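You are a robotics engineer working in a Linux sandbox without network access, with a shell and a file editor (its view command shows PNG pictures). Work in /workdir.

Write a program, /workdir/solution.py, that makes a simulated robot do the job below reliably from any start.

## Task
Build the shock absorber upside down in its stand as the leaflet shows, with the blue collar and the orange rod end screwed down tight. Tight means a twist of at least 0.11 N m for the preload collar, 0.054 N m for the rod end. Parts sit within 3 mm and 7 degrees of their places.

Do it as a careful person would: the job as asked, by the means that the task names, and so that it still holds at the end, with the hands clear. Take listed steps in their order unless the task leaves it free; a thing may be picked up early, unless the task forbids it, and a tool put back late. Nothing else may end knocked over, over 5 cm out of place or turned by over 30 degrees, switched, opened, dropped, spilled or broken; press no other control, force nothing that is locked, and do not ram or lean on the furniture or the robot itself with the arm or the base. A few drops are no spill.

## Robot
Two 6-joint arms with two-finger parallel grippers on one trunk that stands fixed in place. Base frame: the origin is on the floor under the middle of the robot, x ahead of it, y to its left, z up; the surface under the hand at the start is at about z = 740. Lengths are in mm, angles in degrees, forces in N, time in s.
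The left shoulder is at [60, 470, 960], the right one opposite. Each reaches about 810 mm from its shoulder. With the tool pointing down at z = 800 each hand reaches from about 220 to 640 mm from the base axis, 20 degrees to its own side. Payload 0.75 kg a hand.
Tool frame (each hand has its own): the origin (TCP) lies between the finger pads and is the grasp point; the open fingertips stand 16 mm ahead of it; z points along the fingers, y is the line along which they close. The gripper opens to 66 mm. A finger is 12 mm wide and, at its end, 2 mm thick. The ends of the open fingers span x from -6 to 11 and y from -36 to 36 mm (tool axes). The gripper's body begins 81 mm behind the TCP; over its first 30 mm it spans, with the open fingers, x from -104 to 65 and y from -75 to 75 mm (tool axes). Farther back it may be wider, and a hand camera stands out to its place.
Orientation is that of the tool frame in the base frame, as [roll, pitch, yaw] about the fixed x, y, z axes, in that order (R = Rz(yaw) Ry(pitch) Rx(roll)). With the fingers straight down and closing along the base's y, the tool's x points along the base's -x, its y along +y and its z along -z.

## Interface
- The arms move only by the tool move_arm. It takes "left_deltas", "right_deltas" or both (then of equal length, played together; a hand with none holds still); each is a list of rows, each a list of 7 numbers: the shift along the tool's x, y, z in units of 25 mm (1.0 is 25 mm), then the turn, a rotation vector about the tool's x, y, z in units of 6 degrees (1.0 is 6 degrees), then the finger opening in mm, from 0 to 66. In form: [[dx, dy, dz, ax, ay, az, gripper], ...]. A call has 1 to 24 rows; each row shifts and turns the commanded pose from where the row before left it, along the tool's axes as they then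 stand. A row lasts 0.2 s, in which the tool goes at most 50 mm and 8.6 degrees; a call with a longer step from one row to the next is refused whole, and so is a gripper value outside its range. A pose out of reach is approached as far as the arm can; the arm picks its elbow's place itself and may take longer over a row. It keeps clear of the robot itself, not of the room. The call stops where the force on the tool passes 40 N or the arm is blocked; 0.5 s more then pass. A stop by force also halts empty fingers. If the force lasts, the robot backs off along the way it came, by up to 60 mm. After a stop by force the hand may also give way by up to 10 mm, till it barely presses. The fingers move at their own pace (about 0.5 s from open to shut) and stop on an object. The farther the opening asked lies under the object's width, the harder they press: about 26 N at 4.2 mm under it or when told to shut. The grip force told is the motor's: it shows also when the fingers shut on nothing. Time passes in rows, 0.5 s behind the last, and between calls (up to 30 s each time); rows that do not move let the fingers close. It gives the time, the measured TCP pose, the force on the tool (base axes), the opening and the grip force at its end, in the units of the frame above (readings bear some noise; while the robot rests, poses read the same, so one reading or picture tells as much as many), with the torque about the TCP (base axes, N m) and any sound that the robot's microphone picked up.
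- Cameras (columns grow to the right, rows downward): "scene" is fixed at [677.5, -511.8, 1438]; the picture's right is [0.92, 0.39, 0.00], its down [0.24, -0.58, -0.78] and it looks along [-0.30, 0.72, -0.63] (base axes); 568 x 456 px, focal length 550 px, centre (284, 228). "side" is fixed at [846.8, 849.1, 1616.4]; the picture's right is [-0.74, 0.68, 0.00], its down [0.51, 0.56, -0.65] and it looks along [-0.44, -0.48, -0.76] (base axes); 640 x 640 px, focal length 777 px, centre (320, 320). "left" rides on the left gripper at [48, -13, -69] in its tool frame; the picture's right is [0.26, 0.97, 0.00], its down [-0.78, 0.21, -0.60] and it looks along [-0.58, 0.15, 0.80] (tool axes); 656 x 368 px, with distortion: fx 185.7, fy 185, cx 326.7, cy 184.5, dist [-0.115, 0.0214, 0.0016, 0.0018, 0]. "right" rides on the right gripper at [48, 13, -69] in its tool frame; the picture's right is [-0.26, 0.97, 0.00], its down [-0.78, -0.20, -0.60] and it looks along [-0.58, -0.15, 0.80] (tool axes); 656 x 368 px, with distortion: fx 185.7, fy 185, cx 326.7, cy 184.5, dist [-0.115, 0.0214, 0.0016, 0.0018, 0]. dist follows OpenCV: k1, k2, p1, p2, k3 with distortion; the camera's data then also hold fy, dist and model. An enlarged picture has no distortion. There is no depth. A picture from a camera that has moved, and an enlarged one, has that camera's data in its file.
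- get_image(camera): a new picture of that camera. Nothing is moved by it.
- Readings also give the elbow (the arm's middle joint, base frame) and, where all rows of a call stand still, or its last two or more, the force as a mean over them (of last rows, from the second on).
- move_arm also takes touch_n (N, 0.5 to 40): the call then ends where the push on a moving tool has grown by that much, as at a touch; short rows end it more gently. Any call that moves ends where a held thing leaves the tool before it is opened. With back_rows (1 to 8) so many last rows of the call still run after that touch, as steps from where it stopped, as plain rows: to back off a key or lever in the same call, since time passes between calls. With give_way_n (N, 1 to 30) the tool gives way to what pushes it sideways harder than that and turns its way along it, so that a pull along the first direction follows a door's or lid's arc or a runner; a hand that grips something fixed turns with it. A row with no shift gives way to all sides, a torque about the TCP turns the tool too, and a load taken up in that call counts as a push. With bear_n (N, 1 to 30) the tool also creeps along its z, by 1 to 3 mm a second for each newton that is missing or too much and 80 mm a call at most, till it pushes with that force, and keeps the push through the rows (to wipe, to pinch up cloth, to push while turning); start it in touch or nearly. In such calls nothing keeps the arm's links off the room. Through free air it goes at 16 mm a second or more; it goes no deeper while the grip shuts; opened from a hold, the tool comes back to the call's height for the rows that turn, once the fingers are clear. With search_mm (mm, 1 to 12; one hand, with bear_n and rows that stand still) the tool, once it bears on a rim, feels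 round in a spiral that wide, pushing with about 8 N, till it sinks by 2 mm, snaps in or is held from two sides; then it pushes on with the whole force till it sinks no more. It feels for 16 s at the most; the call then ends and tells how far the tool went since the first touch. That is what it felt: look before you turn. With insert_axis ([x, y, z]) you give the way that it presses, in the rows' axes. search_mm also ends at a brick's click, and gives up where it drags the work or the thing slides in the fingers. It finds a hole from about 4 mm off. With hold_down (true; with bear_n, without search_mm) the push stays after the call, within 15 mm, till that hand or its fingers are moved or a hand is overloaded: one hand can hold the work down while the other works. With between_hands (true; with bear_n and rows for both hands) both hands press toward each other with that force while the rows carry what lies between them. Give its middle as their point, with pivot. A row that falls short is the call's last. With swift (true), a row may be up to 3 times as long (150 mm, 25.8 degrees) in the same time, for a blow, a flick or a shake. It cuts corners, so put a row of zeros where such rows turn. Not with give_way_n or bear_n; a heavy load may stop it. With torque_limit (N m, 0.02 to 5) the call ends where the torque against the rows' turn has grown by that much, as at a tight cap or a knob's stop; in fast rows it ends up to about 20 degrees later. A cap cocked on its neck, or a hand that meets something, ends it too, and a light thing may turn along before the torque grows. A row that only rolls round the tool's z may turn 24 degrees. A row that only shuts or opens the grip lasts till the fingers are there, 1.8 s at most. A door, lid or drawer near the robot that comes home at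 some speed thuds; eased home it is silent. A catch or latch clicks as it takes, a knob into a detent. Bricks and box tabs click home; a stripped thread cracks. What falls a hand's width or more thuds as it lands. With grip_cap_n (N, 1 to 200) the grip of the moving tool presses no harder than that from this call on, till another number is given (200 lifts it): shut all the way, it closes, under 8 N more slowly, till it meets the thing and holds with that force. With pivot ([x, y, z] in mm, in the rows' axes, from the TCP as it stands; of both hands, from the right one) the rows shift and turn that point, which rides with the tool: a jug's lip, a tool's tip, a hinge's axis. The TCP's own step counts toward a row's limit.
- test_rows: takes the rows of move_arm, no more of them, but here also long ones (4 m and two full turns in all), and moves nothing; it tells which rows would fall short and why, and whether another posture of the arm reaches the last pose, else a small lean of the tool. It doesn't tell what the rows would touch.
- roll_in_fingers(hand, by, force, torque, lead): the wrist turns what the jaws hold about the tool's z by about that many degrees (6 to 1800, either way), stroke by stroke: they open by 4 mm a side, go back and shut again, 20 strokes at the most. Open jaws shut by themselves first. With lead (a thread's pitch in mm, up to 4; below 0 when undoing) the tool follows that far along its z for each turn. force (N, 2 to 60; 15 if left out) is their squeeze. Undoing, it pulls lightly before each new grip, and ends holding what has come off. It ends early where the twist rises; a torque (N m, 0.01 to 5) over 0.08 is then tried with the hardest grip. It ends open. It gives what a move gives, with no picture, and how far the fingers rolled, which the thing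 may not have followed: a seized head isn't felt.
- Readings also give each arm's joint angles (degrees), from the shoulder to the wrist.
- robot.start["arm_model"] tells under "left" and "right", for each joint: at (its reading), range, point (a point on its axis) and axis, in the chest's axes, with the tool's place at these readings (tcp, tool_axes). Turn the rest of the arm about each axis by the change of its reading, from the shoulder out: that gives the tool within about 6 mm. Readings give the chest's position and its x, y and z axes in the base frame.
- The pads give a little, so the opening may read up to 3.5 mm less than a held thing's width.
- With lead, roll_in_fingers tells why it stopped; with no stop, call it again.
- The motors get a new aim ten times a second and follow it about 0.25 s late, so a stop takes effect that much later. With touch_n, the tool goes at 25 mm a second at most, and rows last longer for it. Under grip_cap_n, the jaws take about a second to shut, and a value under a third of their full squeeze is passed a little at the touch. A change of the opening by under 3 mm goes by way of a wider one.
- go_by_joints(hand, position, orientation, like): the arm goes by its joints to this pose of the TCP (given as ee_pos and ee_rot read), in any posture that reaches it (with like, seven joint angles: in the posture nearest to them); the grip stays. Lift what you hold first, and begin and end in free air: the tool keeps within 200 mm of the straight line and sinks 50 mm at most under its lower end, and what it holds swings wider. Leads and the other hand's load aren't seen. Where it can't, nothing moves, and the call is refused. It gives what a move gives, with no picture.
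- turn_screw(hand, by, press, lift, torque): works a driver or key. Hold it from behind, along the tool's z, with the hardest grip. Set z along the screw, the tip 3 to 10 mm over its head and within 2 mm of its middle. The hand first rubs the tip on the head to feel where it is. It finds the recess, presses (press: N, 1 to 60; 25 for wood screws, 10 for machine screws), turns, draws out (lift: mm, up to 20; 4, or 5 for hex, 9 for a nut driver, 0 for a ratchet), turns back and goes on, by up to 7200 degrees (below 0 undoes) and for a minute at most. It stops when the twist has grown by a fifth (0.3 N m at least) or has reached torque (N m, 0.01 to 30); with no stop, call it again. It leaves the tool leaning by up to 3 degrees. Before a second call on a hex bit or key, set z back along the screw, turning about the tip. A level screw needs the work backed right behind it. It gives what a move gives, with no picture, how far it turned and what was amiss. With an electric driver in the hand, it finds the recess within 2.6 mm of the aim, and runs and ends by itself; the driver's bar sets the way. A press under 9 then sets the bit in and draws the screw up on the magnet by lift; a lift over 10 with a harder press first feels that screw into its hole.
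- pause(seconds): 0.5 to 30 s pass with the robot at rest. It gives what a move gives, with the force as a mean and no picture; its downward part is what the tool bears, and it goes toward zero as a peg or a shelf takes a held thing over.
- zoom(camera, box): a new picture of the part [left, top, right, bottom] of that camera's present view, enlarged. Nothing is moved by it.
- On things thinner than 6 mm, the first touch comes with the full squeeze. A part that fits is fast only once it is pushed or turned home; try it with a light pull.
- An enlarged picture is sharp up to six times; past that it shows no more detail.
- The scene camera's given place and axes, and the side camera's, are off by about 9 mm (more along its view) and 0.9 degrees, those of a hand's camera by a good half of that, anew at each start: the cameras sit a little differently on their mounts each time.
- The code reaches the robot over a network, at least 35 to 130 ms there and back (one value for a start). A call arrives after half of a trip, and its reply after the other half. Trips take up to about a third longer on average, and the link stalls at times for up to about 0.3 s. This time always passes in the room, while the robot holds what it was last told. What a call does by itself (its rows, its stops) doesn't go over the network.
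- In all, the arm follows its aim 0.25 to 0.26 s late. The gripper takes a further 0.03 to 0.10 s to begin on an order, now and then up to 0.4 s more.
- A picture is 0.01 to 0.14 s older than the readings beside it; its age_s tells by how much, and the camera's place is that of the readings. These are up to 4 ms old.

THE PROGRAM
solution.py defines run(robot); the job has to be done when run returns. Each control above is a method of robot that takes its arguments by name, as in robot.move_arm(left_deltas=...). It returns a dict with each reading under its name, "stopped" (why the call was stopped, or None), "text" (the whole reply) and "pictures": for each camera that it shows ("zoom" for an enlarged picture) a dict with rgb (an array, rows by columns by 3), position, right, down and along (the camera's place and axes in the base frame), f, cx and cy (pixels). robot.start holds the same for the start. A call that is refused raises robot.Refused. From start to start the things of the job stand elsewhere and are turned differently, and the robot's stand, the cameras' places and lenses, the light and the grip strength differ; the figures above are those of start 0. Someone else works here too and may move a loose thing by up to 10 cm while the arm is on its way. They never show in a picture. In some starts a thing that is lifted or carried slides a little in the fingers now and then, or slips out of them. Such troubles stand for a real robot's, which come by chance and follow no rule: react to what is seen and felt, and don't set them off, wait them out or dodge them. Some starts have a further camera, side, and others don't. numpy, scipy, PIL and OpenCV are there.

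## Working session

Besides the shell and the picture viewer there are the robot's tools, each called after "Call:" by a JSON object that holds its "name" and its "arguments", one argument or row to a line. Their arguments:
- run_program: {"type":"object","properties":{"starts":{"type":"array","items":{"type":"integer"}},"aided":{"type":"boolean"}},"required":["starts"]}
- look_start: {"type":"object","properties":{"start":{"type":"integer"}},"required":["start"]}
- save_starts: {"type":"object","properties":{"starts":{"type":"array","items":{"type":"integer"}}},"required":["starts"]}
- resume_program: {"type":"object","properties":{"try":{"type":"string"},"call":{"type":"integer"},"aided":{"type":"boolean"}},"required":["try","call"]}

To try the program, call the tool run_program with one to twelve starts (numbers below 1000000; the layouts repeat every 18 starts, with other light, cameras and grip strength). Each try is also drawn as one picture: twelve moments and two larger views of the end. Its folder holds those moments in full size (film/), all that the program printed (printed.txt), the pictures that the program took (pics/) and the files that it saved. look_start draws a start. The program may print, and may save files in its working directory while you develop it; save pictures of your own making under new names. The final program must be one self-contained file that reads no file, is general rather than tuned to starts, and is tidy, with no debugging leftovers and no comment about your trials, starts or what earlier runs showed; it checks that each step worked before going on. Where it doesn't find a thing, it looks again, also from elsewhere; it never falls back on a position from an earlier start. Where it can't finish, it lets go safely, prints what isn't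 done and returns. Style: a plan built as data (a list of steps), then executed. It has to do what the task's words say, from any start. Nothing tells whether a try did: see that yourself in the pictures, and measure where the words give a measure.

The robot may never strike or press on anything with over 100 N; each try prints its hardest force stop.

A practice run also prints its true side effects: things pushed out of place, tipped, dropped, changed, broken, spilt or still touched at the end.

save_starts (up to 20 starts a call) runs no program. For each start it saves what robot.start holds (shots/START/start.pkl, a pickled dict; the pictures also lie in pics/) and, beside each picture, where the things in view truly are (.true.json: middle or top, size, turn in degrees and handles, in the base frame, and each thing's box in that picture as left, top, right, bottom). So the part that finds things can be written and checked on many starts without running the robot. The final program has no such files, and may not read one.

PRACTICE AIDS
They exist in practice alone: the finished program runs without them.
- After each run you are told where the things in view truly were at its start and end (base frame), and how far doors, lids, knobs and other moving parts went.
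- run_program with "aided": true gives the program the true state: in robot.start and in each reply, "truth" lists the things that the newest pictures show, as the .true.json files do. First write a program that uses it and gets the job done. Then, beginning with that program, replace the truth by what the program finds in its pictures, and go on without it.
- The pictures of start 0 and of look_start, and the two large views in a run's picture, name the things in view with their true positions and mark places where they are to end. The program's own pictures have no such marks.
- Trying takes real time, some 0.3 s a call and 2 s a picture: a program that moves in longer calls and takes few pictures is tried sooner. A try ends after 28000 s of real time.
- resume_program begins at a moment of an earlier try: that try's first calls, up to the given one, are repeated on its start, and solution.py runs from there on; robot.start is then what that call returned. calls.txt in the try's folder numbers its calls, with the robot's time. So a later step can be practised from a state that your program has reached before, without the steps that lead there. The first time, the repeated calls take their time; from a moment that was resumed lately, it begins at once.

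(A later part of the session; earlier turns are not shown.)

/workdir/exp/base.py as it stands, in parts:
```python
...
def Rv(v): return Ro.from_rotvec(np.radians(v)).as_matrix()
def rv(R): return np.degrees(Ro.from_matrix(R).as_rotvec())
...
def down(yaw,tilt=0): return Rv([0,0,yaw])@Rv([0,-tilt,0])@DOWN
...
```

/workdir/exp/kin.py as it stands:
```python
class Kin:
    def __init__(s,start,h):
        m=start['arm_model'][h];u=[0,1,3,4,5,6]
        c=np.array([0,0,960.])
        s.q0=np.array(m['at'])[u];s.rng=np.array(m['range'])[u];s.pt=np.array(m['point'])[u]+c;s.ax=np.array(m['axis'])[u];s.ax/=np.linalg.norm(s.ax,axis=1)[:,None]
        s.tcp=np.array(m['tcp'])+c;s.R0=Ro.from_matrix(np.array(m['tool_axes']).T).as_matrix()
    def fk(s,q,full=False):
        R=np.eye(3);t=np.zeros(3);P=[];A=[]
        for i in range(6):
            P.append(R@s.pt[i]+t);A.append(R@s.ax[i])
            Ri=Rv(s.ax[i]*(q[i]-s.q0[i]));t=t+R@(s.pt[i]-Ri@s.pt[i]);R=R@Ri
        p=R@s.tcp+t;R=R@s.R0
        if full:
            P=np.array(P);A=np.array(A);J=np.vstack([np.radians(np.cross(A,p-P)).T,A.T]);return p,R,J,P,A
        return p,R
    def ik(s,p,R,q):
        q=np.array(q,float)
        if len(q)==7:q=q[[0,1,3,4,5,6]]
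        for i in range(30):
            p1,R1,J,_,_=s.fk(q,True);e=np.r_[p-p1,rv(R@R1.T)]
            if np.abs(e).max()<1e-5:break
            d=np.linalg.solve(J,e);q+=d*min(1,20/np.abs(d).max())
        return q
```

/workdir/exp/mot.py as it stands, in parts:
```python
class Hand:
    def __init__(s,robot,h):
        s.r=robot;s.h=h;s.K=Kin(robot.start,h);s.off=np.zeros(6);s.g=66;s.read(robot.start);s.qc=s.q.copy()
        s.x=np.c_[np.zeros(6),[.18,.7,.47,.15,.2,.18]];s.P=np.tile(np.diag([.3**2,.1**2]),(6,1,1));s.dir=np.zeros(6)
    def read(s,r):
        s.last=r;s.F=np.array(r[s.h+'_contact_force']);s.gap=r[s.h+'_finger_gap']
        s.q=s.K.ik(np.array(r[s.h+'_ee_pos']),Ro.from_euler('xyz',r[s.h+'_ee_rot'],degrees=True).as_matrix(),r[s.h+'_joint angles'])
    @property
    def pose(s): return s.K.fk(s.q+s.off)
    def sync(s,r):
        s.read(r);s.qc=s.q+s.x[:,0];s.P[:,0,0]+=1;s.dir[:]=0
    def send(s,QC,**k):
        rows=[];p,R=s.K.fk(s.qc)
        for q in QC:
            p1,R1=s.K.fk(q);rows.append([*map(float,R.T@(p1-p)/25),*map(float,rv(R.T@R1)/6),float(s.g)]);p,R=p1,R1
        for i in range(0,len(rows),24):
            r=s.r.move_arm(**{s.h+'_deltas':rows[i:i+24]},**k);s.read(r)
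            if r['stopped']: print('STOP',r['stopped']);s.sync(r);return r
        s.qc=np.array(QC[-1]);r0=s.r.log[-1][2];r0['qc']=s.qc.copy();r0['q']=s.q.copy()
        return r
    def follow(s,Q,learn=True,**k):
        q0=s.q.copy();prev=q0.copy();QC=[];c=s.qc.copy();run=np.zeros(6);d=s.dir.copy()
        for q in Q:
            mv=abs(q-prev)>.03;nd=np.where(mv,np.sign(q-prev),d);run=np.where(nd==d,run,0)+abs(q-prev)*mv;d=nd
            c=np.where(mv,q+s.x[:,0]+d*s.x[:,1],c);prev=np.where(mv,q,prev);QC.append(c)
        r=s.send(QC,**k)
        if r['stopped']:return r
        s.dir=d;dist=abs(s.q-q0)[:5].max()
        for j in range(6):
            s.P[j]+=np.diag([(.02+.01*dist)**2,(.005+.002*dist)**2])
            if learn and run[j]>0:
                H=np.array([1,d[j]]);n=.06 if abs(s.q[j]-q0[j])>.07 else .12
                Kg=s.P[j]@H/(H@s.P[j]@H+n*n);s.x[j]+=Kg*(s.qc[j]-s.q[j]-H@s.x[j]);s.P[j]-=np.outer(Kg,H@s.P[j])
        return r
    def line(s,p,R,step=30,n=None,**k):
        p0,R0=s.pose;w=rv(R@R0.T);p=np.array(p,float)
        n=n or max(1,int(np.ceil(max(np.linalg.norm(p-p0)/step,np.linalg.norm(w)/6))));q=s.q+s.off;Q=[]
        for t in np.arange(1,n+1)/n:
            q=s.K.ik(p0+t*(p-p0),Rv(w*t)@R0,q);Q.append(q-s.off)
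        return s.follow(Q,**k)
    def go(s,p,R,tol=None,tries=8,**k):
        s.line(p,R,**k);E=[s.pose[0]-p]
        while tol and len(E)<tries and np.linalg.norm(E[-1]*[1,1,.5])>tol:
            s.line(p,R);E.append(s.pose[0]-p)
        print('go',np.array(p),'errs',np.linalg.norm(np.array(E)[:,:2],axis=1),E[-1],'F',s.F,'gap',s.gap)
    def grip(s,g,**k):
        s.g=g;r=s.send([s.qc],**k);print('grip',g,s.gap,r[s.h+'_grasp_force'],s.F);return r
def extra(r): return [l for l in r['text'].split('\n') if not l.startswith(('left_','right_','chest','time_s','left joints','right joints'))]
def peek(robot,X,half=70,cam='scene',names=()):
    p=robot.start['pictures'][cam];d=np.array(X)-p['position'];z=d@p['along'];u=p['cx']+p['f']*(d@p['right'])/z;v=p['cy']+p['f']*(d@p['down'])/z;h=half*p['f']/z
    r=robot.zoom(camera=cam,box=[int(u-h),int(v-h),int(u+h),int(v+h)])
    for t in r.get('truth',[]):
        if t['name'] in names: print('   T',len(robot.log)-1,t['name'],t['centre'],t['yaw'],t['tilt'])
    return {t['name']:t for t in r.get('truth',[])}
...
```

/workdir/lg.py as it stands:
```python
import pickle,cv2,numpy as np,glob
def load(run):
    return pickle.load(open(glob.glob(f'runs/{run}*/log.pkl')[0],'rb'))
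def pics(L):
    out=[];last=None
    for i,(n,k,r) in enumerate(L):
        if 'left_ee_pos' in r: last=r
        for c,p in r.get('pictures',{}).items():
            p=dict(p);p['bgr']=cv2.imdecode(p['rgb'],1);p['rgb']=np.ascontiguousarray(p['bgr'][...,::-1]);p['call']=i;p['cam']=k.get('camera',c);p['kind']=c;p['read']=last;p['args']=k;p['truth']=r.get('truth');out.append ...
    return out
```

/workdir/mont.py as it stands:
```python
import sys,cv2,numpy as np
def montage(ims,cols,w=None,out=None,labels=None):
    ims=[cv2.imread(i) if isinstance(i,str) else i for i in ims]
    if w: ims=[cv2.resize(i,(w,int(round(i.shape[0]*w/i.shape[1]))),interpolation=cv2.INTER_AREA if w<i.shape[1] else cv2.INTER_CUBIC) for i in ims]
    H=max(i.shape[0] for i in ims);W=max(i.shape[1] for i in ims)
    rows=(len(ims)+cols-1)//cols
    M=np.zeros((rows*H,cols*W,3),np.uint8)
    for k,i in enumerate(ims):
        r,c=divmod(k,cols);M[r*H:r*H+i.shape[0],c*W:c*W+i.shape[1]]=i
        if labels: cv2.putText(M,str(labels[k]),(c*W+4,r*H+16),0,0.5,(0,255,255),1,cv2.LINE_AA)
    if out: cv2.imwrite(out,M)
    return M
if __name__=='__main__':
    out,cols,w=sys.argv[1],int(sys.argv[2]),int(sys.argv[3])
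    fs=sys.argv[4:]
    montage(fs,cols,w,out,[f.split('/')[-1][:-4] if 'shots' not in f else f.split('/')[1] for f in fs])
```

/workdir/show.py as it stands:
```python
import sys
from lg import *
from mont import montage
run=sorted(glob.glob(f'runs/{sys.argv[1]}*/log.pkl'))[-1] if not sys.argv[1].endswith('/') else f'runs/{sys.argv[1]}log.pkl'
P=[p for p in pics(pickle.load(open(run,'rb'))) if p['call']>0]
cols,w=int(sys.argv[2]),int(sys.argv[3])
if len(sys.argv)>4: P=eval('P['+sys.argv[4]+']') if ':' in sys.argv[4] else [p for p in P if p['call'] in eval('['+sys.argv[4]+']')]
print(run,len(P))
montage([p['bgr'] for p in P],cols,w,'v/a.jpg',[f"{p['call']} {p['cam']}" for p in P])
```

Call:
{"name": "run_program", "arguments": {
  "starts": [7],
  "aided": true
}}

```text
start 7: the program ran to its end; ended at 165 s after 145 calls; force stops 0; side effects: none; picture: runs/008_start7/film.png
truly, at the start (base frame, mm): shock stand middle [467.0, 225.0, 755.0], turned 9.0 degrees; shock body middle [462.0, 42.0, 804.0], turned -90.0 degrees; bump stop middle [502.0, -26.0, 745.0], turned 53.0 degrees; coil spring middle [324.0, 85.0, 772.0], turned 108.0 degrees; spring seat middle [380.0, -72.0, 752.0], turned 132.0 degrees; preload collar middle [438.0, 129.0, 744.0], turned 80.0 degrees; rod end middle [329.0, -8.0, 753.0], turned -117.0 degrees; shock parts holder middle [430.0, -8.0, 751.0], turned -90.0 degrees; throttle lever middle [590.0, -71.0, 796.0], slid to -0.0 (shut -22.0, open 22.0); transmitter power switch middle [578.0, -108.0, 780.0], turned to -12.0 degrees (shut -12.0, open 12.0); steering wheel middle [596.0, -155.0, 789.0], turned to -0.0 degrees (shut -35.0, open 35.0); transmitter battery middle [613.0, -105.0, 786.0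], turned -86.0 degrees; radio transmitter middle [607.0, -114.0, 788.0], turned -86.0 degrees; lamp board jig middle [585.0, 40.0, 749.0], turned -90.0 degrees; spare hood middle [611.0, 200.0, 744.0], turned -77.0 degrees; soldering iron middle [652.0, -265.0, 788.0], turned -90.0 degrees
truly, at the end (base frame, mm): shock stand middle [467.0, 225.0, 755.0], turned 9.0 degrees; shock body middle [462.0, 42.0, 804.0], turned -90.0 degrees; bump stop middle [502.0, -26.0, 745.0], turned 53.0 degrees; coil spring middle [324.0, 85.0, 772.0], turned 108.0 degrees; spring seat middle [380.0, -72.0, 752.0], turned 132.0 degrees; preload collar middle [438.0, 129.0, 744.0], turned 80.0 degrees; rod end middle [329.0, -8.0, 753.0], turned -117.0 degrees; shock parts holder middle [430.0, -8.0, 751.0], turned -90.0 degrees; lamp board jig middle [585.0, 40.0, 749.0], turned -90.0 degrees; left tow shackle middle [372.0, -510.0, 827.0], turned to 0.0 degrees (shut 0.0, open 100.0); throttle lever middle [590.0, -71.0, 796.0], slid to -0.0 (shut -22.0, open 22.0); spare hood middle [611.0, 200.0, 744.0], turned -77.0 degrees; right tow shackle middle [428.0, -510.0, 827.0], turned to 0.0 degrees (shut 0.0, open 100.0); transmitter power switch middle [578.0, -108.0, 780.0], turned to -12.0 degrees (shut -12.0, open 12.0); temperature dial middle [462.0, -452.0, 816.0], turned to 0.0 degrees (shut 0.0, open 240.0); print support scrap middle [658.0, 67.0, 747.0], turned -60.0 degrees
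truly, parts that move: throttle lever slides from -22 (shut) to 22 (open) mm: -0 at the start, -0 to -0 on the way, -0 at the end; transmitter power switch turns from -12 (shut) to 12 (open) degrees: -12 at the start, -12 to -12 on the way, -12 at the end; steering wheel turns from -35 (shut) to 35 (open) degrees: -0 at the start, -0 to -0 on the way, -0 at the end; left tow shackle turns from 0 (shut) to 100 (open) degrees: 0 at the start, 0 to 0 on the way, 0 at the end; right tow shackle turns from 0 (shut) to 100 (open) degrees: 0 at the start, 0 to 0 on the way, 0 at the end; temperature dial turns from 0 (shut) to 240 (open) degrees: 0 at the start, 0 to 0 on the way, 0 at the end; soldering station switch turns from -12 (shut) to 12 (open) degrees: -12 at the start, -12 to -12 on the way, -12 at the end; tie rod slides from -8 (shut) to 8 (open) mm: 0 at the start, 0 to 0 on the way, 0 at the end
go [ 250 -350 1050] errs [3.32] [-3.1 -1.2  2.7] F [3.4 2.6 2.6] gap 65.9
1 [1.68 2.27 1.67 0.85 1.04 1.04 1.04] [ 0.7 -0.7 -0. ] [ 2.  -2.4 -0.1] [ 2.4 -3.  -2.1]
2 [2.03 0.55 0.53 0.61 0.56 0.61 0.79] [ 0.2  0.1 -1.6] [ 1.3 -0.9 -3.4] [ 1.9 -1.  -6.6]
3 [0.85 0.95 0.73 0.36 0.61 0.6  1.1 ] [ 1.1 -1.1 -0.1] [ 1.3 -1.3 -2.7] [ 1.3 -1.  -5.6]
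1 [2.52 1.83 0.95 1.24 1.33 0.56 0.87] [ 0.4 -0.8 -0. ] [ 0.9 -1.4 -0.8] [ 1.3 -1.9 -2.4]
2 [1.83 0.73 0.65 0.37 0.4  0.3  0.85] [-0.2 -0.4 -1. ] [-0.3 -0.8 -2.5] [-0.2 -1.1 -4.2]
3 [0.91 2.13 0.3  0.4  0.4  0.3  1.73] [ 0.4 -1.1 -0.1] [ 1.3 -2.  -1.3] [ 1.1 -1.7 -3.9]
1 [1.42 1.41 1.6  1.05 1.05 1.05 1.01] [ 0.1 -0.1  0.1] [ 1.3 -1.9 -0.6] [ 2.1 -2.7 -2.2]
2 [1.33 1.42 1.62 0.28 0.28 0.36 0.36] [-0.   0.  -0.1] [ 1.2 -1.1 -2.4] [ 0.6 -0.9 -5.9]
3 [0.8  0.95 0.7  0.17 0.26 0.26 0.36] [ 0.2  0.  -1.3] [ 1.3 -1.2 -2.6] [ 1.3 -1.5 -6.6]
1 [2.16 2.33 1.14 1.05 1.12 1.12 1.12] [ 0.9 -0.8  0. ] [ 1.6 -1.8 -0.8] [ 1.2 -1.1 -2.6]
2 [0.34 3.29 0.73 0.61 0.72 0.45 0.39] [ 0.4 -0.4  0. ] [ 2.  -0.7 -1.7] [ 2.3 -1.2 -4.3]
3 [0.56 0.51 0.62 1.14 1.13 0.81 0.59] [ 1.1 -0.9 -0.4] [ 1.3 -1.9 -2.5] [ 1.4 -1.8 -5.2]
```

```bash
cd /workdir; python3 - <<'E'
s=open('exp/mot.py').read()
a=s.index("class Hand");b=s.index("def extra")
new='''class Hand:
    H=np.array([.16,.7,.45,.13,.18,.15])
    def __init__(s,robot,h,start=None):
        s.r=robot;s.h=h;s.K=Kin(start or robot.start,h);s.off=np.zeros(6);s.g=66;s.sync(robot.start)
    def read(s,r):
        s.last=r;s.F=np.array(r.get(s.h+'_mean force',r[s.h+'_contact_force']));s.gap=r[s.h+'_finger_gap']
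        s.q=s.K.ik(np.array(r[s.h+'_ee_pos']),Ro.from_euler('xyz',r[s.h+'_ee_rot'],degrees=True).as_matrix(),r[s.h+'_joint angles'])
    @property
    def pose(s): return s.K.fk(s.q+s.off)
    def sync(s,r):
        s.read(r);s.qc=s.q.copy();s.play=np.zeros(6)
    def send(s,QC,**k):
        rows=[];p,R=s.K.fk(s.qc);q0=s.q.copy();c=s.qc;play=s.play.copy();qp=q0.copy()
        for q in QC:
            p1,R1=s.K.fk(q);rows.append([*map(float,R.T@(p1-p)/25),*map(float,rv(R.T@R1)/6),float(s.g)]);p,R=p1,R1
            n=np.clip(play+q-c,-s.H,s.H);qp=qp+(q-c)-(n-play);play=n;c=q
        for i in range(0,len(rows),24):
            r=s.r.move_arm(**{s.h+'_deltas':rows[i:i+24]},**k);s.read(r)
            if r['stopped']: print('STOP',r['stopped']);s.sync(r);return r
        s.play=np.clip(play+qp-s.q,-s.H,s.H) if abs(qp-q0)[:5].max()<3 else play
        s.qc=np.array(QC[-1]);r0=s.r.log[-1][2];r0['qc']=s.qc.copy();r0['q']=s.q.copy()
        return r
    def follow(s,Q,**k):
        prev=s.q.copy();QC=[];play=s.play.copy()
        for q in Q:
            mv=abs(q-prev)>.04;play=np.where(mv,np.sign(q-prev)*s.H,play);prev=np.where(mv,q,prev);QC.append(s.qc+q-s.q+play-s.play)
        return s.send(QC+QC[-1:]*2,**k)
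    def line(s,p,R,step=30,n=None,**k):
        p0,R0=s.pose;w=rv(R@R0.T);p=np.array(p,float)
        n=n or max(1,int(np.ceil(max(np.linalg.norm(p-p0)/step,np.linalg.norm(w)/6))));q=s.q+s.off;Q=[]
        for t in np.arange(1,n+1)/n:
            q=s.K.ik(p0+t*(p-p0),Rv(w*t)@R0,q);Q.append(q-s.off)
        return s.follow(Q,**k)
    def nudge(s,xy,dz=0):
        p,R=s.pose;q=s.K.ik(p+[0,0,dz],R,s.q+s.off);J=s.K.fk(q,True)[2];q[[0,4]]+=np.linalg.solve(J[:2,[0,4]],np.array(xy[:2])-p[:2]);q-=s.off
        return s.follow([(q+s.q)/2,q])
    def go(s,p,R,tol=None,tries=8,**k):
        s.line(p,R,**k);E=[s.pose[0]-p]
        while tol and len(E)<tries and (np.linalg.norm(E[-1][:2])>tol or abs(E[-1][2])>1.2):
            if abs(E[-1][2])>1.2 or np.linalg.norm(E[-1][:2])>3: s.line(p,R,step=3)
            else: s.nudge(p)
            E.append(s.pose[0]-p)
        print('go',np.array(p),'errs',np.linalg.norm(np.array(E)[:,:2],axis=1),E[-1],'F',s.F,'gap',s.gap)
    def sink(s,xy,z,step=2,free=-1e9,fmax=9,nmax=14):
        o=[]
        while s.pose[0][2]>z+.3 and len(o)<nmax:
            s.nudge(xy if s.pose[0][2]>free else s.pose[0],-min(step,max(1,s.pose[0][2]-z)));o.append(np.r_[s.pose[0]-[*xy[:2],0],s.F[2]].round(1))
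            if extra(s.last):print(extra(s.last))
            if s.F[2]>fmax:break
        print('sink',*o)
    def grip(s,g,**k):
        s.g=g;r=s.send([s.qc],**k);print('grip',g,s.gap,r[s.h+'_grasp_force'],s.F,extra(r));return r
    def call(s,n,**k):
        r=getattr(s.r,n)(**k);s.sync(r);print(n,{a:b for a,b in k.items() if 'deltas' not in a},extra(r),s.pose[0],s.F,s.gap,r[s.h+'_ft_torque'],s.q[5].round());return r
    def bear(s,n=8,**k): return s.call('move_arm',**{s.h+'_deltas':[[0,0,0,0,0,0,s.g]]*n},**k)
'''
open('exp/mot.py','w').write(new+s[b:])
E
cat > exp/e3.py <<'E'
def main(robot):
    L=Hand(robot,'left');L.off=np.array([-1.26,.28,-.48,2.37,1.57,0]);Rr=Hand(robot,'right')
    Rr.go([250,-350,1050],down(0))
    N=('shock body','shock stand')
    S=np.array([455,183,0.]);B=np.array([478,29,0.]);Z=np.array([0,0,1.])
    R=down(-30,14)
    L.go(B+Z*900,R)
    L.g=40;L.go(B+Z*808,R,tol=.6,step=10);L.grip(0);peek(robot,B+Z*800,names=N)
    L.go(B+Z*850,R,step=4);peek(robot,B+Z*830,names=N)
    R=Rv([0,0,-81])@R
    L.go(S+Z*850,R);L.go(S+Z*836,R,tol=.5,step=4);peek(robot,S+Z*800,names=N);robot.zoom(camera='left',box=[227,80,427,192])
    L.sink(S,812,free=830)
    peek(robot,S+Z*800,names=N);robot.zoom(camera='left',box=[227,80,427,192])
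    L.bear(bear_n=12)
    peek(robot,S+Z*800,names=N)
    L.grip(40);L.go(S+Z*920,R,step=10);peek(robot,S+Z*800,names=N)
    C=np.array([362,112,0.]);R=down(-40);L.g=50;N=N+('preload collar',)
    L.go(C+Z*920,R);L.go(C+Z*780,R);L.go(C+Z*757.5,R,tol=.6,step=5);L.grip(0)
    L.go(C+Z*910,R);L.go(S+Z*910,R,tol=1);peek(robot,S+Z*870,names=N);robot.zoom(camera='left',box=[227,80,427,192])
    L.go(S+Z*855,R,tol=.5,step=5);robot.zoom(camera='left',box=[227,80,427,192])
    L.sink(S,796,step=5,free=840)
    peek(robot,S+Z*800,names=N);robot.zoom(camera='left',box=[227,80,427,192])
E
cat exp/base.py exp/kin.py exp/mot.py exp/e3.py > solution.py
```

```text
(no output)
```

Call:
{"name": "run_program", "arguments": {
  "starts": [30],
  "aided": true
}}

```text
start 30: the program ran to its end; ended at 102 s after 73 calls; force stops 0; side effects: sh collar is still touched; picture: runs/009_start30/film.png
truly, at the start (base frame, mm): shock stand middle [455.0, 183.0, 755.0], turned -172.0 degrees; shock body middle [478.0, 29.0, 804.0], turned -91.0 degrees; bump stop middle [333.0, 49.0, 745.0], turned -152.0 degrees; coil spring middle [314.0, -24.0, 772.0], turned -140.0 degrees; spring seat middle [389.0, -69.0, 752.0], turned -27.0 degrees; preload collar middle [362.0, 112.0, 744.0], turned -65.0 degrees; rod end middle [508.0, 90.0, 753.0], turned 162.0 degrees; shock parts holder middle [446.0, -20.0, 751.0], turned -91.0 degrees; throttle lever middle [590.0, -71.0, 796.0], slid to -0.0 (shut -22.0, open 22.0); transmitter power switch middle [578.0, -108.0, 780.0], turned to -12.0 degrees (shut -12.0, open 12.0); steering wheel middle [596.0, -155.0, 789.0], turned to -0.0 degrees (shut -35.0, open 35.0); transmitter battery middle [613.0, -105.0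, 786.0], turned -86.0 degrees; radio transmitter middle [607.0, -114.0, 788.0], turned -86.0 degrees; lamp board jig middle [585.0, 40.0, 749.0], turned -90.0 degrees; leaflet middle [392.0, 552.0, 873.0], turned -88.0 degrees; soldering iron middle [652.0, -265.0, 788.0], turned -90.0 degrees
truly, at the end (base frame, mm): shock stand middle [455.0, 183.0, 755.0], turned -172.0 degrees; shock body middle [455.0, 184.0, 813.0], turned -172.0 degrees; bump stop middle [333.0, 49.0, 745.0], turned -152.0 degrees; coil spring middle [314.0, -24.0, 772.0], turned -140.0 degrees; spring seat middle [389.0, -68.0, 752.0], turned -26.0 degrees; preload collar middle [455.0, 184.0, 788.0], turned -61.0 degrees; rod end middle [508.0, 90.0, 753.0], turned 162.0 degrees; spare hood middle [611.0, 200.0, 744.0], turned -77.0 degrees; lamp board jig middle [585.0, 40.0, 749.0], turned -90.0 degrees; shock parts holder middle [445.0, -19.0, 751.0], turned -90.0 degrees; spare tailgate middle [593.0, 364.0, 745.0], turned -101.0 degrees; print support scrap middle [658.0, 67.0, 747.0], turned -60.0 degrees; print support scrap middle [690.0, 89.0, 745.0], turned -90.0 degrees; lamp lead middle [650.0, 3.0, 744.0]; sanding block middle [735.0, 160.0, 755.0], turned -82.0 degrees; sponge middle [720.0, 290.0, 756.0]
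truly, parts that move: throttle lever slides from -22 (shut) to 22 (open) mm: -0 at the start, -0 to -0 on the way, -0 at the end; transmitter power switch turns from -12 (shut) to 12 (open) degrees: -12 at the start, -12 to -12 on the way, -12 at the end; steering wheel turns from -35 (shut) to 35 (open) degrees: -0 at the start, -0 to -0 on the way, -0 at the end; left tow shackle turns from 0 (shut) to 100 (open) degrees: 0 at the start, 0 to 0 on the way, 0 at the end; right tow shackle turns from 0 (shut) to 100 (open) degrees: 0 at the start, 0 to 0 on the way, 0 at the end; temperature dial turns from 0 (shut) to 240 (open) degrees: 0 at the start, 0 to 0 on the way, 0 at the end; soldering station switch turns from -12 (shut) to 12 (open) degrees: -12 at the start, -12 to -12 on the way, -12 at the end; left front truck wheel turns from 0 (shut) to 360 (open) degrees: 0 at the start, 0 to 0 on the way, 0 at the end
  T 8 shock body [478.0, 27.0, 804.0] -90.0 1
go [478.  29. 850.] errs [1.98] [-0.39  1.94 -6.32] F [-0.14 -0.03 -4.54] gap 18.7
   T 10 shock stand [455.0, 183.0, 755.0] -172.0 0
   T 10 shock body [477.0, 30.0, 840.0] -90.0 2
go [455. 183. 850.] errs [3.4] [-2.61  2.18  3.62] F [ 6.74 -4.02 -3.1 ] gap 18.7
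go [455. 183. 836.] errs [2.02 1.63 2.05 0.9  1.74 0.73 1.82 0.48] [0.08 0.47 1.59] F [-1.32  0.44  0.4 ] gap 18.7
   T 20 shock stand [455.0, 183.0, 755.0] -172.0 0
   T 20 shock body [455.0, 183.0, 834.0] -171.0 1
sink [  0.    0.7 835.3   1.7] [ -0.1  -0.3 832.8   1.9] [  0.2  -0.2 830.7   1.3] [  0.3  -1.1 830.2   2.1] [ -0.5   0.4 828.9   3.6] [ -0.5   0.6 824.2   2. ] [ -0.6   1.2 819.2   1.9] [ -0.3   1.3 816.9   5.1] [  0.    1.2 816.7   8.9] [  0.1   1.1 816.5  11. ]
   T 32 shock stand [455.0, 183.0, 755.0] -172.0 0
   T 32 shock body [455.0, 183.0, 813.0] -171.0 0
move_arm {'bear_n': 12} [] [455.33 183.9  816.44] [ 0.13  1.72 13.53] 18.7 [0.21, 0.18, -0.06] -91.0
   T 35 shock stand [455.0, 183.0, 755.0] -172.0 0
   T 35 shock body [455.0, 183.0, 813.0] -171.0 0
grip 40 39.8 0.1 [ 1.72 -0.23  5.6 ] []
go [455. 183. 920.] errs [4.18] [ -4.02   1.15 -16.05] F [ 0.33 -0.03 -3.66] gap 39.8
   T 38 shock stand [455.0, 183.0, 755.0] -172.0 0
   T 38 shock body [455.0, 183.0, 813.0] -172.0 0
go [362. 112. 920.] errs [0.46] [-0.45 -0.09  2.59] F [-4.57  5.86 -1.11] gap 49.7
go [362. 112. 780.] errs [2.21] [ 0.35 -2.18 -0.64] F [ 1.14 -1.38  1.98] gap 49.7
go [362.  112.  757.5] errs [0.71 2.4  0.56] [ 0.19  0.53 -0.53] F [-1.05  1.03 -3.43] gap 49.7
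grip 0 30.8 25.9 [ 2.02 -2.24 -1.15] []
go [362. 112. 910.] errs [3.57] [-1.91  3.02 -2.71] F [-0.17 -0.38 -3.59] gap 30.6
go [455. 183. 910.] errs [3.62 2.82 1.27 1.32 0.52] [-0.1   0.51 -1.19] F [-2.96  1.96  0.4 ] gap 30.6
   T 51 shock stand [455.0, 183.0, 755.0] -172.0 0
   T 51 shock body [455.0, 183.0, 813.0] -172.0 0
   T 51 preload collar [456.0, 183.0, 896.0] -65.0 0
go [455. 183. 855.] errs [1.91 1.81 2.54 1.49 2.31 1.08 0.94 0.67] [-0.64  0.18 -0.65] F [ 6.69 -4.86 -1.83] gap 30.6
sink [ -1.2   0.3 849.9   1.4] [ -1.3   1.3 844.3   2. ] [ -0.4   1.1 837.3   2.5] [ -1.8   1.4 830.4   2. ] [ -3.2   2.9 822.8   2.6] [ -4.3   3.9 816.6   2.7] [ -4.5   4.  810.    3.3] [ -4.    3.8 804.8   3.6] [ -3.7   3.8 801.2   7.6] [ -2.4   2.8 799.9  12.6]
   T 72 shock stand [455.0, 183.0, 755.0] -172.0 0
   T 72 shock body [455.0, 184.0, 813.0] -172.0 0
   T 72 preload collar [455.0, 184.0, 788.0] -61.0 0
```

```bash
cd /workdir; head -24 runs/009_start30/printed.txt;python3 show.py 009 5 380 2:
```

```text
go [ 250 -350 1050] errs [1.66] [-0.7 -1.5 -0. ] F [3.24 1.68 1.45] gap 66.1
go [478.  29. 900.] errs [2.48] [-0.3  -2.46 -4.74] F [-3.28  3.51  0.18] gap 66.1
go [478.  29. 808.] errs [3.77 1.59 1.43 0.3 ] [ 0.02 -0.3  -0.83] F [-5.88  6.11  0.77] gap 40.0
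grip 0 18.7 26.5 [-5.97  6.82  0.9 ] []
   T 8 shock stand [455.0, 183.0, 755.0] -172.0 0
   T 8 shock body [478.0, 27.0, 804.0] -90.0 1
go [478.  29. 850.] errs [1.98] [-0.39  1.94 -6.32] F [-0.14 -0.03 -4.54] gap 18.7
   T 10 shock stand [455.0, 183.0, 755.0] -172.0 0
   T 10 shock body [477.0, 30.0, 840.0] -90.0 2
go [455. 183. 850.] errs [3.4] [-2.61  2.18  3.62] F [ 6.74 -4.02 -3.1 ] gap 18.7
go [455. 183. 836.] errs [2.02 1.63 2.05 0.9  1.74 0.73 1.82 0.48] [0.08 0.47 1.59] F [-1.32  0.44  0.4 ] gap 18.7
   T 20 shock stand [455.0, 183.0, 755.0] -172.0 0
   T 20 shock body [455.0, 183.0, 834.0] -171.0 1
sink [  0.    0.7 835.3   1.7] [ -0.1  -0.3 832.8   1.9] [  0.2  -0.2 830.7   1.3] [  0.3  -1.1 830.2   2.1] [ -0.5   0.4 828.9   3.6] [ -0.5   0.6 824.2   2. ] [ -0.6   1.2 819.2   1.9] [ -0.3   1.3 816.9   5.1] [  0.    1.2 816.7   8.9] [  0.1   1.1 816.5  11. ]
   T 32 shock stand [455.0, 183.0, 755.0] -172.0 0
   T 32 shock body [455.0, 183.0, 813.0] -171.0 0
move_arm {'bear_n': 12} [] [455.33 183.9  816.44] [ 0.13  1.72 13.53] 18.7 [0.21, 0.18, -0.06] -91.0
   T 35 shock stand [455.0, 183.0, 755.0] -172.0 0
   T 35 shock body [455.0, 183.0, 813.0] -171.0 0
grip 40 39.8 0.1 [ 1.72 -0.23  5.6 ] []
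go [455. 183. 920.] errs [4.18] [ -4.02   1.15 -16.05] F [ 0.33 -0.03 -3.66] gap 39.8
   T 38 shock stand [455.0, 183.0, 755.0] -172.0 0
   T 38 shock body [455.0, 183.0, 813.0] -172.0 0
go [362. 112. 920.] errs [0.46] [-0.45 -0.09  2.59] F [-4.57  5.86 -1.11] gap 49.7
runs/009_start30/log.pkl 11
```

View /workdir/v/a.jpg

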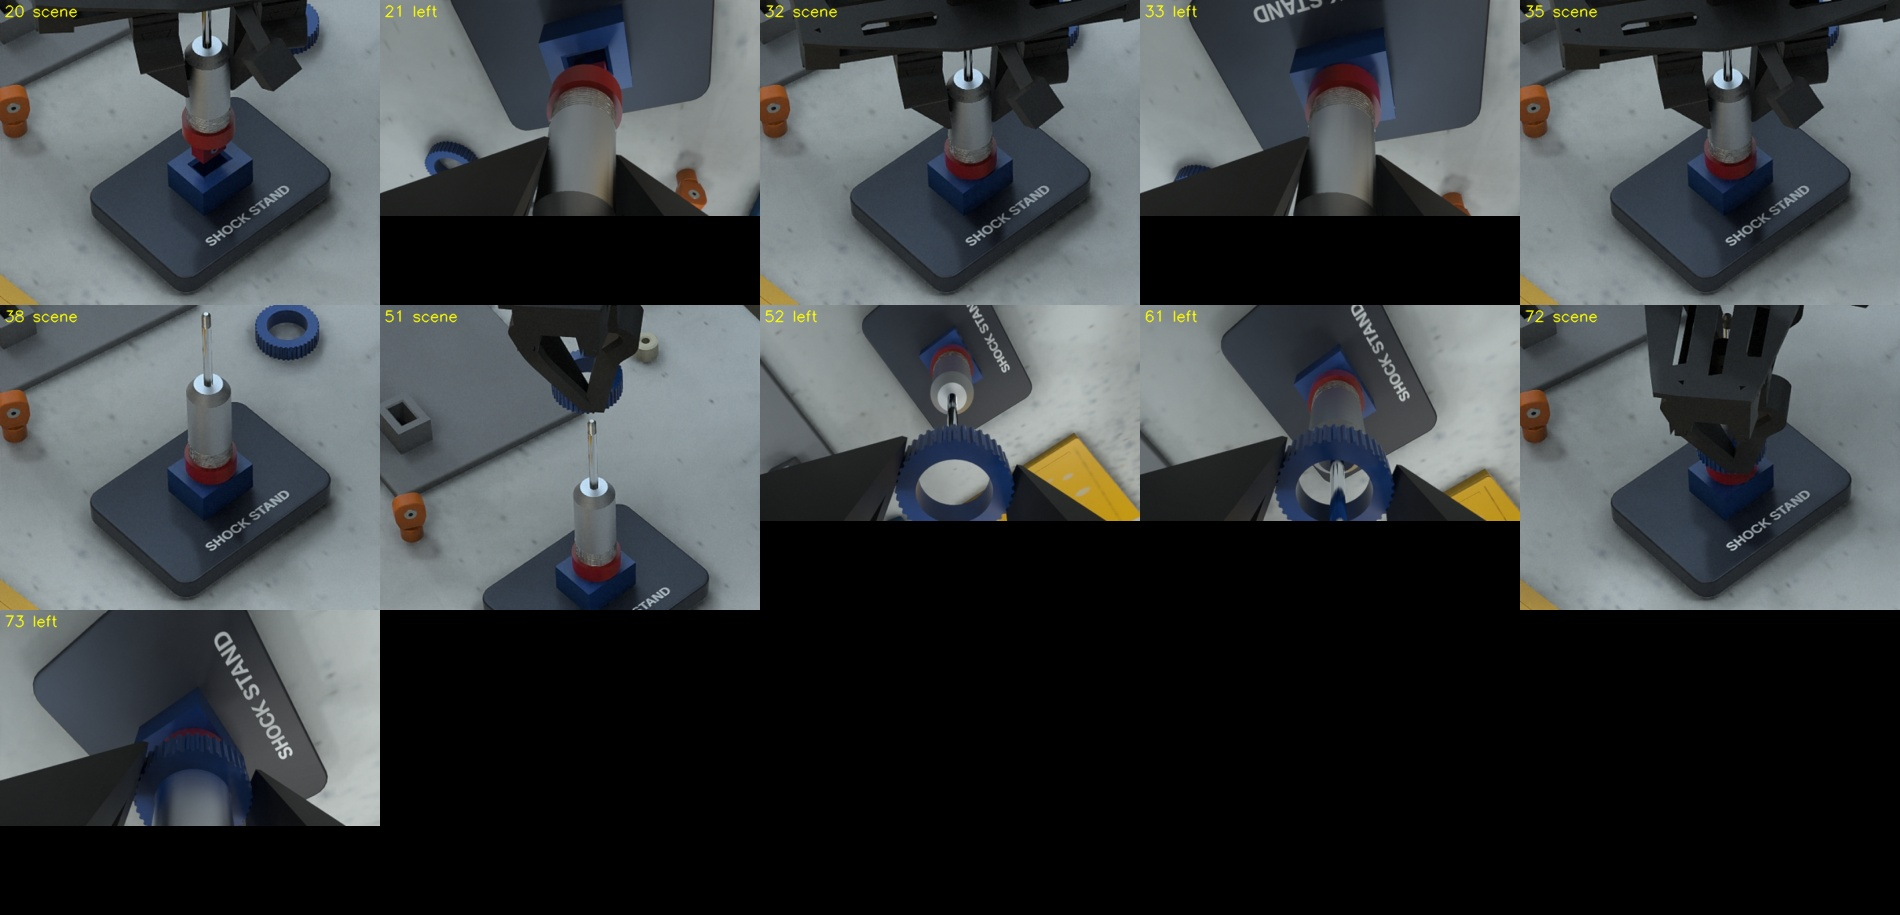

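```bash
cd /workdir; python3 - <<'E'
import pickle
L=pickle.load(open(f'runs/009_start30/log.pkl','rb'))
open('exp/s30.py','w').write('START='+repr({'arm_model':L[0][2]['arm_model']})+'\n')
E
cat > exp/e6.py <<'E'
def main(robot):
    print('arm_model' in robot.start, robot.start.keys(), robot.start['pictures'].keys())
    robot.start=dict(robot.pause(seconds=.5));robot.start['pictures']=robot.get_image(camera='scene')['pictures']
    L=Hand(robot,'left',START);L.off=np.array([-1.26,.28,-.48,2.37,1.57,0]);L.g=0
    N=('shock body','shock stand','preload collar')
    S=np.array([455,183,0.]);Z=np.array([0,0,1.])
    for by in (90,180,360,720,720,720):
        r=L.call('roll_in_fingers',hand='left',by=by,lead=1.0,torque=.14)
        peek(robot,S+Z*800,names=N);robot.zoom(camera='left',box=[227,100,427,212])
        if r['stopped']:print(r['stopped'])
E
cat exp/base.py exp/kin.py exp/mot.py exp/s30.py exp/e6.py > solution.py
```

```text
(no output)
```

Call:
{"name": "resume_program", "arguments": {
  "try": "009_start30",
  "call": 73,
  "aided": true
}}

```text
start 30: the program ran to its end; ended at 422 s after 20 calls; force stops 0; side effects: sh body is still touched; picture: runs/010_start30/film.png
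truly, at the start (base frame, mm): shock stand middle [455.0, 183.0, 755.0], turned -172.0 degrees; shock body middle [478.0, 29.0, 804.0], turned -91.0 degrees; bump stop middle [333.0, 49.0, 745.0], turned -152.0 degrees; coil spring middle [314.0, -24.0, 772.0], turned -140.0 degrees; spring seat middle [389.0, -69.0, 752.0], turned -27.0 degrees; preload collar middle [362.0, 112.0, 744.0], turned -65.0 degrees; rod end middle [508.0, 90.0, 753.0], turned 162.0 degrees; shock parts holder middle [446.0, -20.0, 751.0], turned -91.0 degrees; throttle lever middle [590.0, -71.0, 796.0], slid to -0.0 (shut -22.0, open 22.0); transmitter power switch middle [578.0, -108.0, 780.0], turned to -12.0 degrees (shut -12.0, open 12.0); steering wheel middle [596.0, -155.0, 789.0], turned to -0.0 degrees (shut -35.0, open 35.0); transmitter battery middle [613.0, -105.0, 786.0], turned -86.0 degrees; radio transmitter middle [607.0, -114.0, 788.0], turned -86.0 degrees; lamp board jig middle [585.0, 40.0, 749.0], turned -90.0 degrees; leaflet middle [392.0, 552.0, 873.0], turned -88.0 degrees; soldering iron middle [652.0, -265.0, 788.0], turned -90.0 degrees
truly, at the end (base frame, mm): shock stand middle [460.0, 182.0, 755.0], turned -178.0 degrees; shock body middle [461.0, 181.0, 813.0], turned -178.0 degrees; bump stop middle [333.0, 49.0, 745.0], turned -152.0 degrees; coil spring middle [314.0, -24.0, 772.0], turned -140.0 degrees; spring seat middle [389.0, -68.0, 752.0], turned -26.0 degrees; preload collar middle [460.0, 182.0, 786.0], turned -177.0 degrees; rod end middle [508.0, 90.0, 753.0], turned 162.0 degrees; spare hood middle [611.0, 200.0, 744.0], turned -77.0 degrees; lamp board jig middle [585.0, 40.0, 749.0], turned -90.0 degrees; shock parts holder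 middle [445.0, -19.0, 751.0], turned -90.0 degrees; spare tailgate middle [593.0, 364.0, 745.0], turned -101.0 degrees; print support scrap middle [658.0, 67.0, 747.0], turned -60.0 degrees; print support scrap middle [690.0, 89.0, 745.0], turned -90.0 degrees; lamp lead middle [650.0, 3.0, 744.0]; sanding block middle [735.0, 160.0, 755.0], turned -82.0 degrees; sponge middle [720.0, 290.0, 756.0]
truly, parts that move: throttle lever slides from -22 (shut) to 22 (open) mm: -0 at the start, -0 to -0 on the way, -0 at the end; transmitter power switch turns from -12 (shut) to 12 (open) degrees: -12 at the start, -12 to -12 on the way, -12 at the end; steering wheel turns from -35 (shut) to 35 (open) degrees: -0 at the start, -0 to -0 on the way, -0 at the end; left tow shackle turns from 0 (shut) to 100 (open) degrees: 0 at the start, 0 to 0 on the way, 0 at the end; right tow shackle turns from 0 (shut) to 100 (open) degrees: 0 at the start, 0 to 0 on the way, 0 at the end; temperature dial turns from 0 (shut) to 240 (open) degrees: 0 at the start, 0 to 0 on the way, 0 at the end; soldering station switch turns from -12 (shut) to 12 (open) degrees: -12 at the start, -12 to -12 on the way, -12 at the end; left front truck wheel turns from 0 (shut) to 360 (open) degrees: 0 at the start, 0 to 0 on the way, 0 at the end
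ft_torque', 'right_finger_gap', 'right_grasp_force', 'right_joint angles', 'right_elbow', 'chest position', 'chest axes', '3.04 times; it has an f, cx and cy of its own', 'truth', 'pictures', 'arm_model']) dict_keys(['zoom'])
roll_in_fingers {'hand': 'left', 'by': 90, 'lead': 1.0, 'torque': 0.14} ['fingers rolled: 90.0', 'strokes: 2'] [451.71 188.81 791.09] [ 0.84 -0.57  2.87] 47.3 [-0.03, -0.02, -0.02] -95.0
   T 4 shock stand [455.0, 183.0, 755.0] -172.0 0
   T 4 shock body [455.0, 184.0, 813.0] -172.0 0
   T 4 preload collar [455.0, 184.0, 788.0] -149.0 0
roll_in_fingers {'hand': 'left', 'by': 180, 'lead': 1.0, 'torque': 0.14} ['fingers rolled: 117.0', 'strokes: 3'] [453.68 185.59 787.31] [ 6.03 -4.42  3.91] 66.1 [0.14, 0.18, 0.11] -123.0
   T 7 shock stand [453.0, 185.0, 755.0] -174.0 0
   T 7 shock body [452.0, 186.0, 813.0] -178.0 1
   T 7 preload collar [453.0, 185.0, 787.0] 89.0 1
roll_in_fingers {'hand': 'left', 'by': 360, 'lead': 1.0, 'torque': 0.14} ['fingers rolled: 127.0', 'strokes: 3', 'stopped: the twist at the wrist rose to the torque asked for'] [451.48 179.78 795.49] [-2.48  2.15  0.53] 66.1 [-0.1, -0.06, 0.01] -70.0
   T 10 shock stand [453.0, 186.0, 755.0] -175.0 0
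   T 10 shock body [453.0, 186.0, 813.0] -174.0 0
   T 10 preload collar [453.0, 186.0, 787.0] -35.0 0
the twist at the wrist rose to the torque asked for
roll_in_fingers {'hand': 'left', 'by': 720, 'lead': 1.0, 'torque': 0.14} ['fingers rolled: 90.0', 'strokes: 2', 'stopped: the twist at the wrist rose to the torque asked for'] [452.83 177.46 795.62] [ 1.57 -1.5   3.14] 65.9 [0.02, 0.09, 0.06] -80.0
   T 13 shock stand [455.0, 186.0, 755.0] -177.0 0
   T 13 shock body [457.0, 185.0, 813.0] -178.0 2
   T 13 preload collar [456.0, 185.0, 787.0] -123.0 2
the twist at the wrist rose to the torque asked for
roll_in_fingers {'hand': 'left', 'by': 720, 'lead': 1.0, 'torque': 0.14} ['fingers rolled: 77.0', 'strokes: 3'] [461.68 181.08 795.15] [ 0.15 -0.05  0.56] 65.5 [-0.08, -0.01, 0.03] -174.0
   T 16 shock stand [455.0, 185.0, 755.0] -177.0 0
   T 16 shock body [455.0, 185.0, 813.0] -179.0 1
   T 16 preload collar [455.0, 185.0, 787.0] 152.0 1
roll_in_fingers {'hand': 'left', 'by': 720, 'lead': 1.0, 'torque': 0.14} ['fingers rolled: 341.0', 'strokes: 6'] [462.72 181.12 790.23] [-4.02  3.07  1.26] 66.1 [-0.01, -0.02, 0.0] -153.0
   T 19 shock stand [460.0, 182.0, 755.0] -178.0 0
   T 19 shock body [461.0, 181.0, 813.0] -178.0 1
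   T 19 preload collar [460.0, 182.0, 786.0] -177.0 1
```

```bash
cd /workdir; cat runs/010*/printed.txt | head -c 1500;python3 show.py 010 6 320 0:
```

```text
True dict_keys(['stopped', 'text', 'time_s', 'left_ee_pos', 'left_ee_rot', 'left_contact_force', 'left_ft_torque', 'left_finger_gap', 'left_grasp_force', 'left_joint angles', 'left_elbow', 'right_ee_pos', 'right_ee_rot', 'right_contact_force', 'right_ft_torque', 'right_finger_gap', 'right_grasp_force', 'right_joint angles', 'right_elbow', 'chest position', 'chest axes', '3.04 times; it has an f, cx and cy of its own', 'truth', 'pictures', 'arm_model']) dict_keys(['zoom'])
roll_in_fingers {'hand': 'left', 'by': 90, 'lead': 1.0, 'torque': 0.14} ['fingers rolled: 90.0', 'strokes: 2'] [451.71 188.81 791.09] [ 0.84 -0.57  2.87] 47.3 [-0.03, -0.02, -0.02] -95.0
   T 4 shock stand [455.0, 183.0, 755.0] -172.0 0
   T 4 shock body [455.0, 184.0, 813.0] -172.0 0
   T 4 preload collar [455.0, 184.0, 788.0] -149.0 0
roll_in_fingers {'hand': 'left', 'by': 180, 'lead': 1.0, 'torque': 0.14} ['fingers rolled: 117.0', 'strokes: 3'] [453.68 185.59 787.31] [ 6.03 -4.42  3.91] 66.1 [0.14, 0.18, 0.11] -123.0
   T 7 shock stand [453.0, 185.0, 755.0] -174.0 0
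   T 7 shock body [452.0, 186.0, 813.0] -178.0 1
   T 7 preload collar [453.0, 185.0, 787.0] 89.0 1
roll_in_fingers {'hand': 'left', 'by': 360, 'lead': 1.0, 'torque': 0.14} ['fingers rolled: 127.0', 'strokes: 3', 'stopped: the twist at the wrist rose to the torque asked for'] [451.48 179.78 795.49] [-2.48  2.15  0.53] 66.1 [-0.1, -0.06, 0.01] -70.0
   T 10 shock stand [453.0, 186.0, 755.0] -175.0 0
   T 10 shock body [453.0, 186.0, 813.0] -174runs/010_start30/log.pkl 13
```

View /workdir/v/a.jpg

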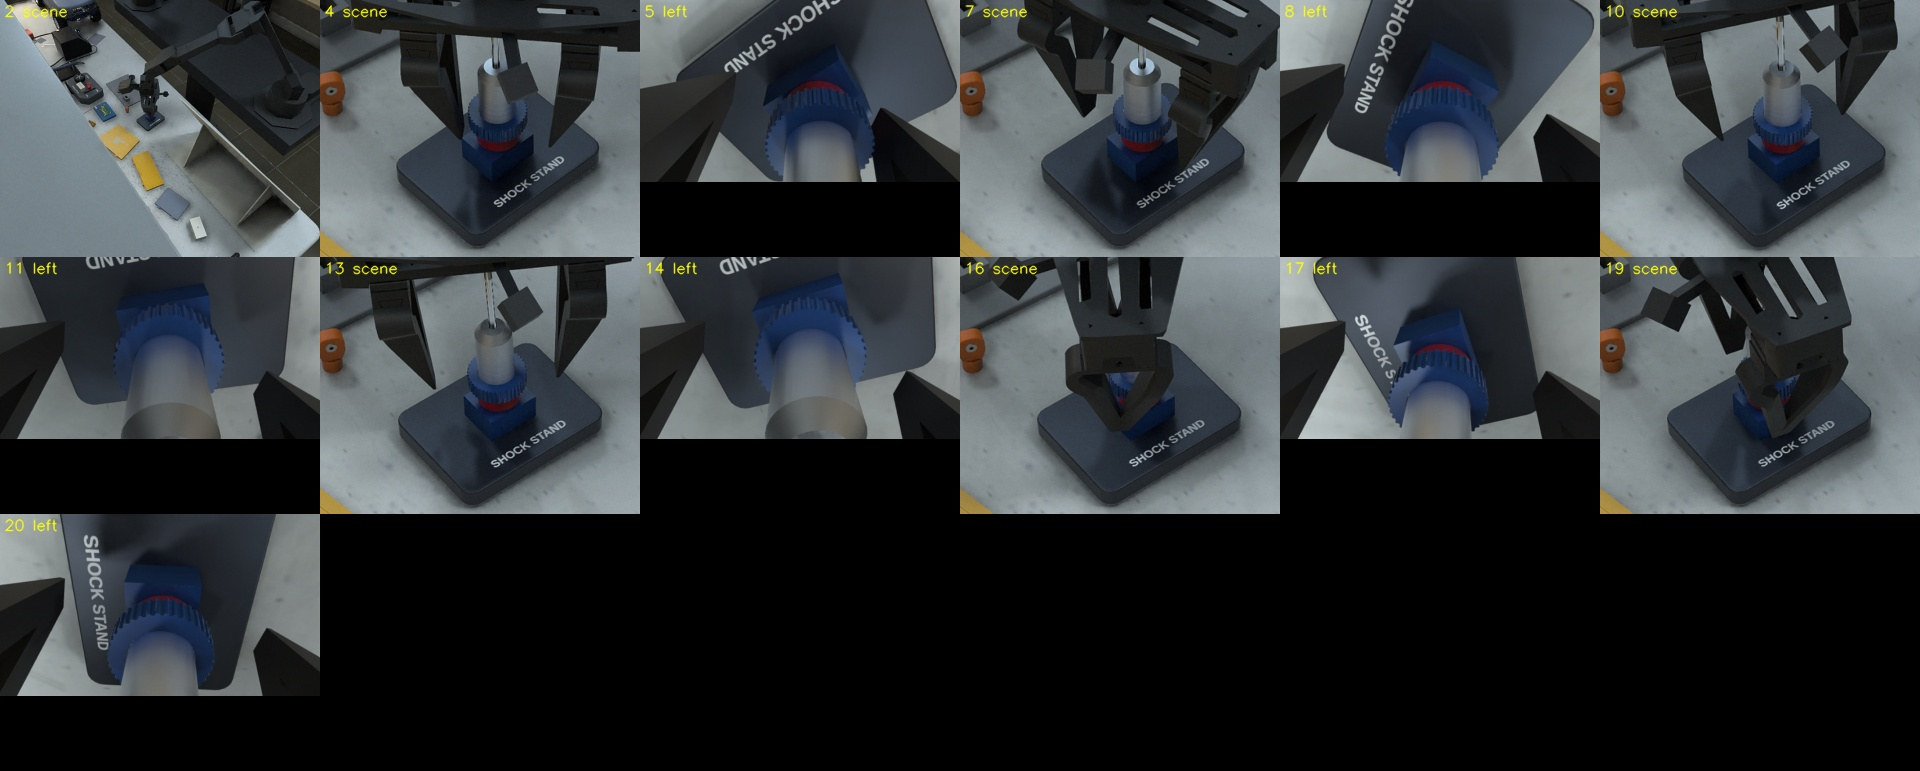

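```bash
cd /workdir
cat > exp/e6.py <<'E'
def main(robot):
    robot.start=dict(robot.start);robot.start['pictures']=robot.get_image(camera='scene')['pictures']
    L=Hand(robot,'left');L.off=np.array([-1.26,.28,-.48,2.37,1.57,0]);L.g=0
    N=('shock body','shock stand','preload collar')
    S=np.array([454.5,183.5,0.]);Z=np.array([0,0,1.])
    L.nudge(L.pose[0],8);print(L.F,L.pose[0])
    z=800
    def tq(): return round(float(np.array(L.last['left_ft_torque'])@L.K.fk(L.q)[1][:,2]),3)
    def roll(a,step=20):
        n=int(np.ceil(abs(a)/step));L.send([L.qc+[0,0,0,0,0,a*(i+1)/n] for i in range(n)])
    for k in range(7):
        L.grip(46);roll(-150-L.q[5]);R=L.pose[1];R=Ro.align_vectors([[0,0,-1]],[R[:,2]])[0].as_matrix()@R
        L.go(S+Z*z,R,tol=.8);L.grip(0);o=[];d0=L.qc[5]-L.q[5]
        for i in range(9):
            roll(30);o.append((tq(),L.qc[5]-L.q[5]-d0))
            if o[-1][0]<-.17:break
        print(np.array(o).T,L.pose[0],extra(L.last));T=peek(robot,S+Z*800,names=N);z=T['preload collar']['centre'][2]+12
        if o[-1][0]<-.17:break
    print([tq() for i in range(6) if L.send([L.qc])])
E
cat exp/base.py exp/kin.py exp/mot.py exp/e6.py > solution.py
```

```text
(no output)
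```

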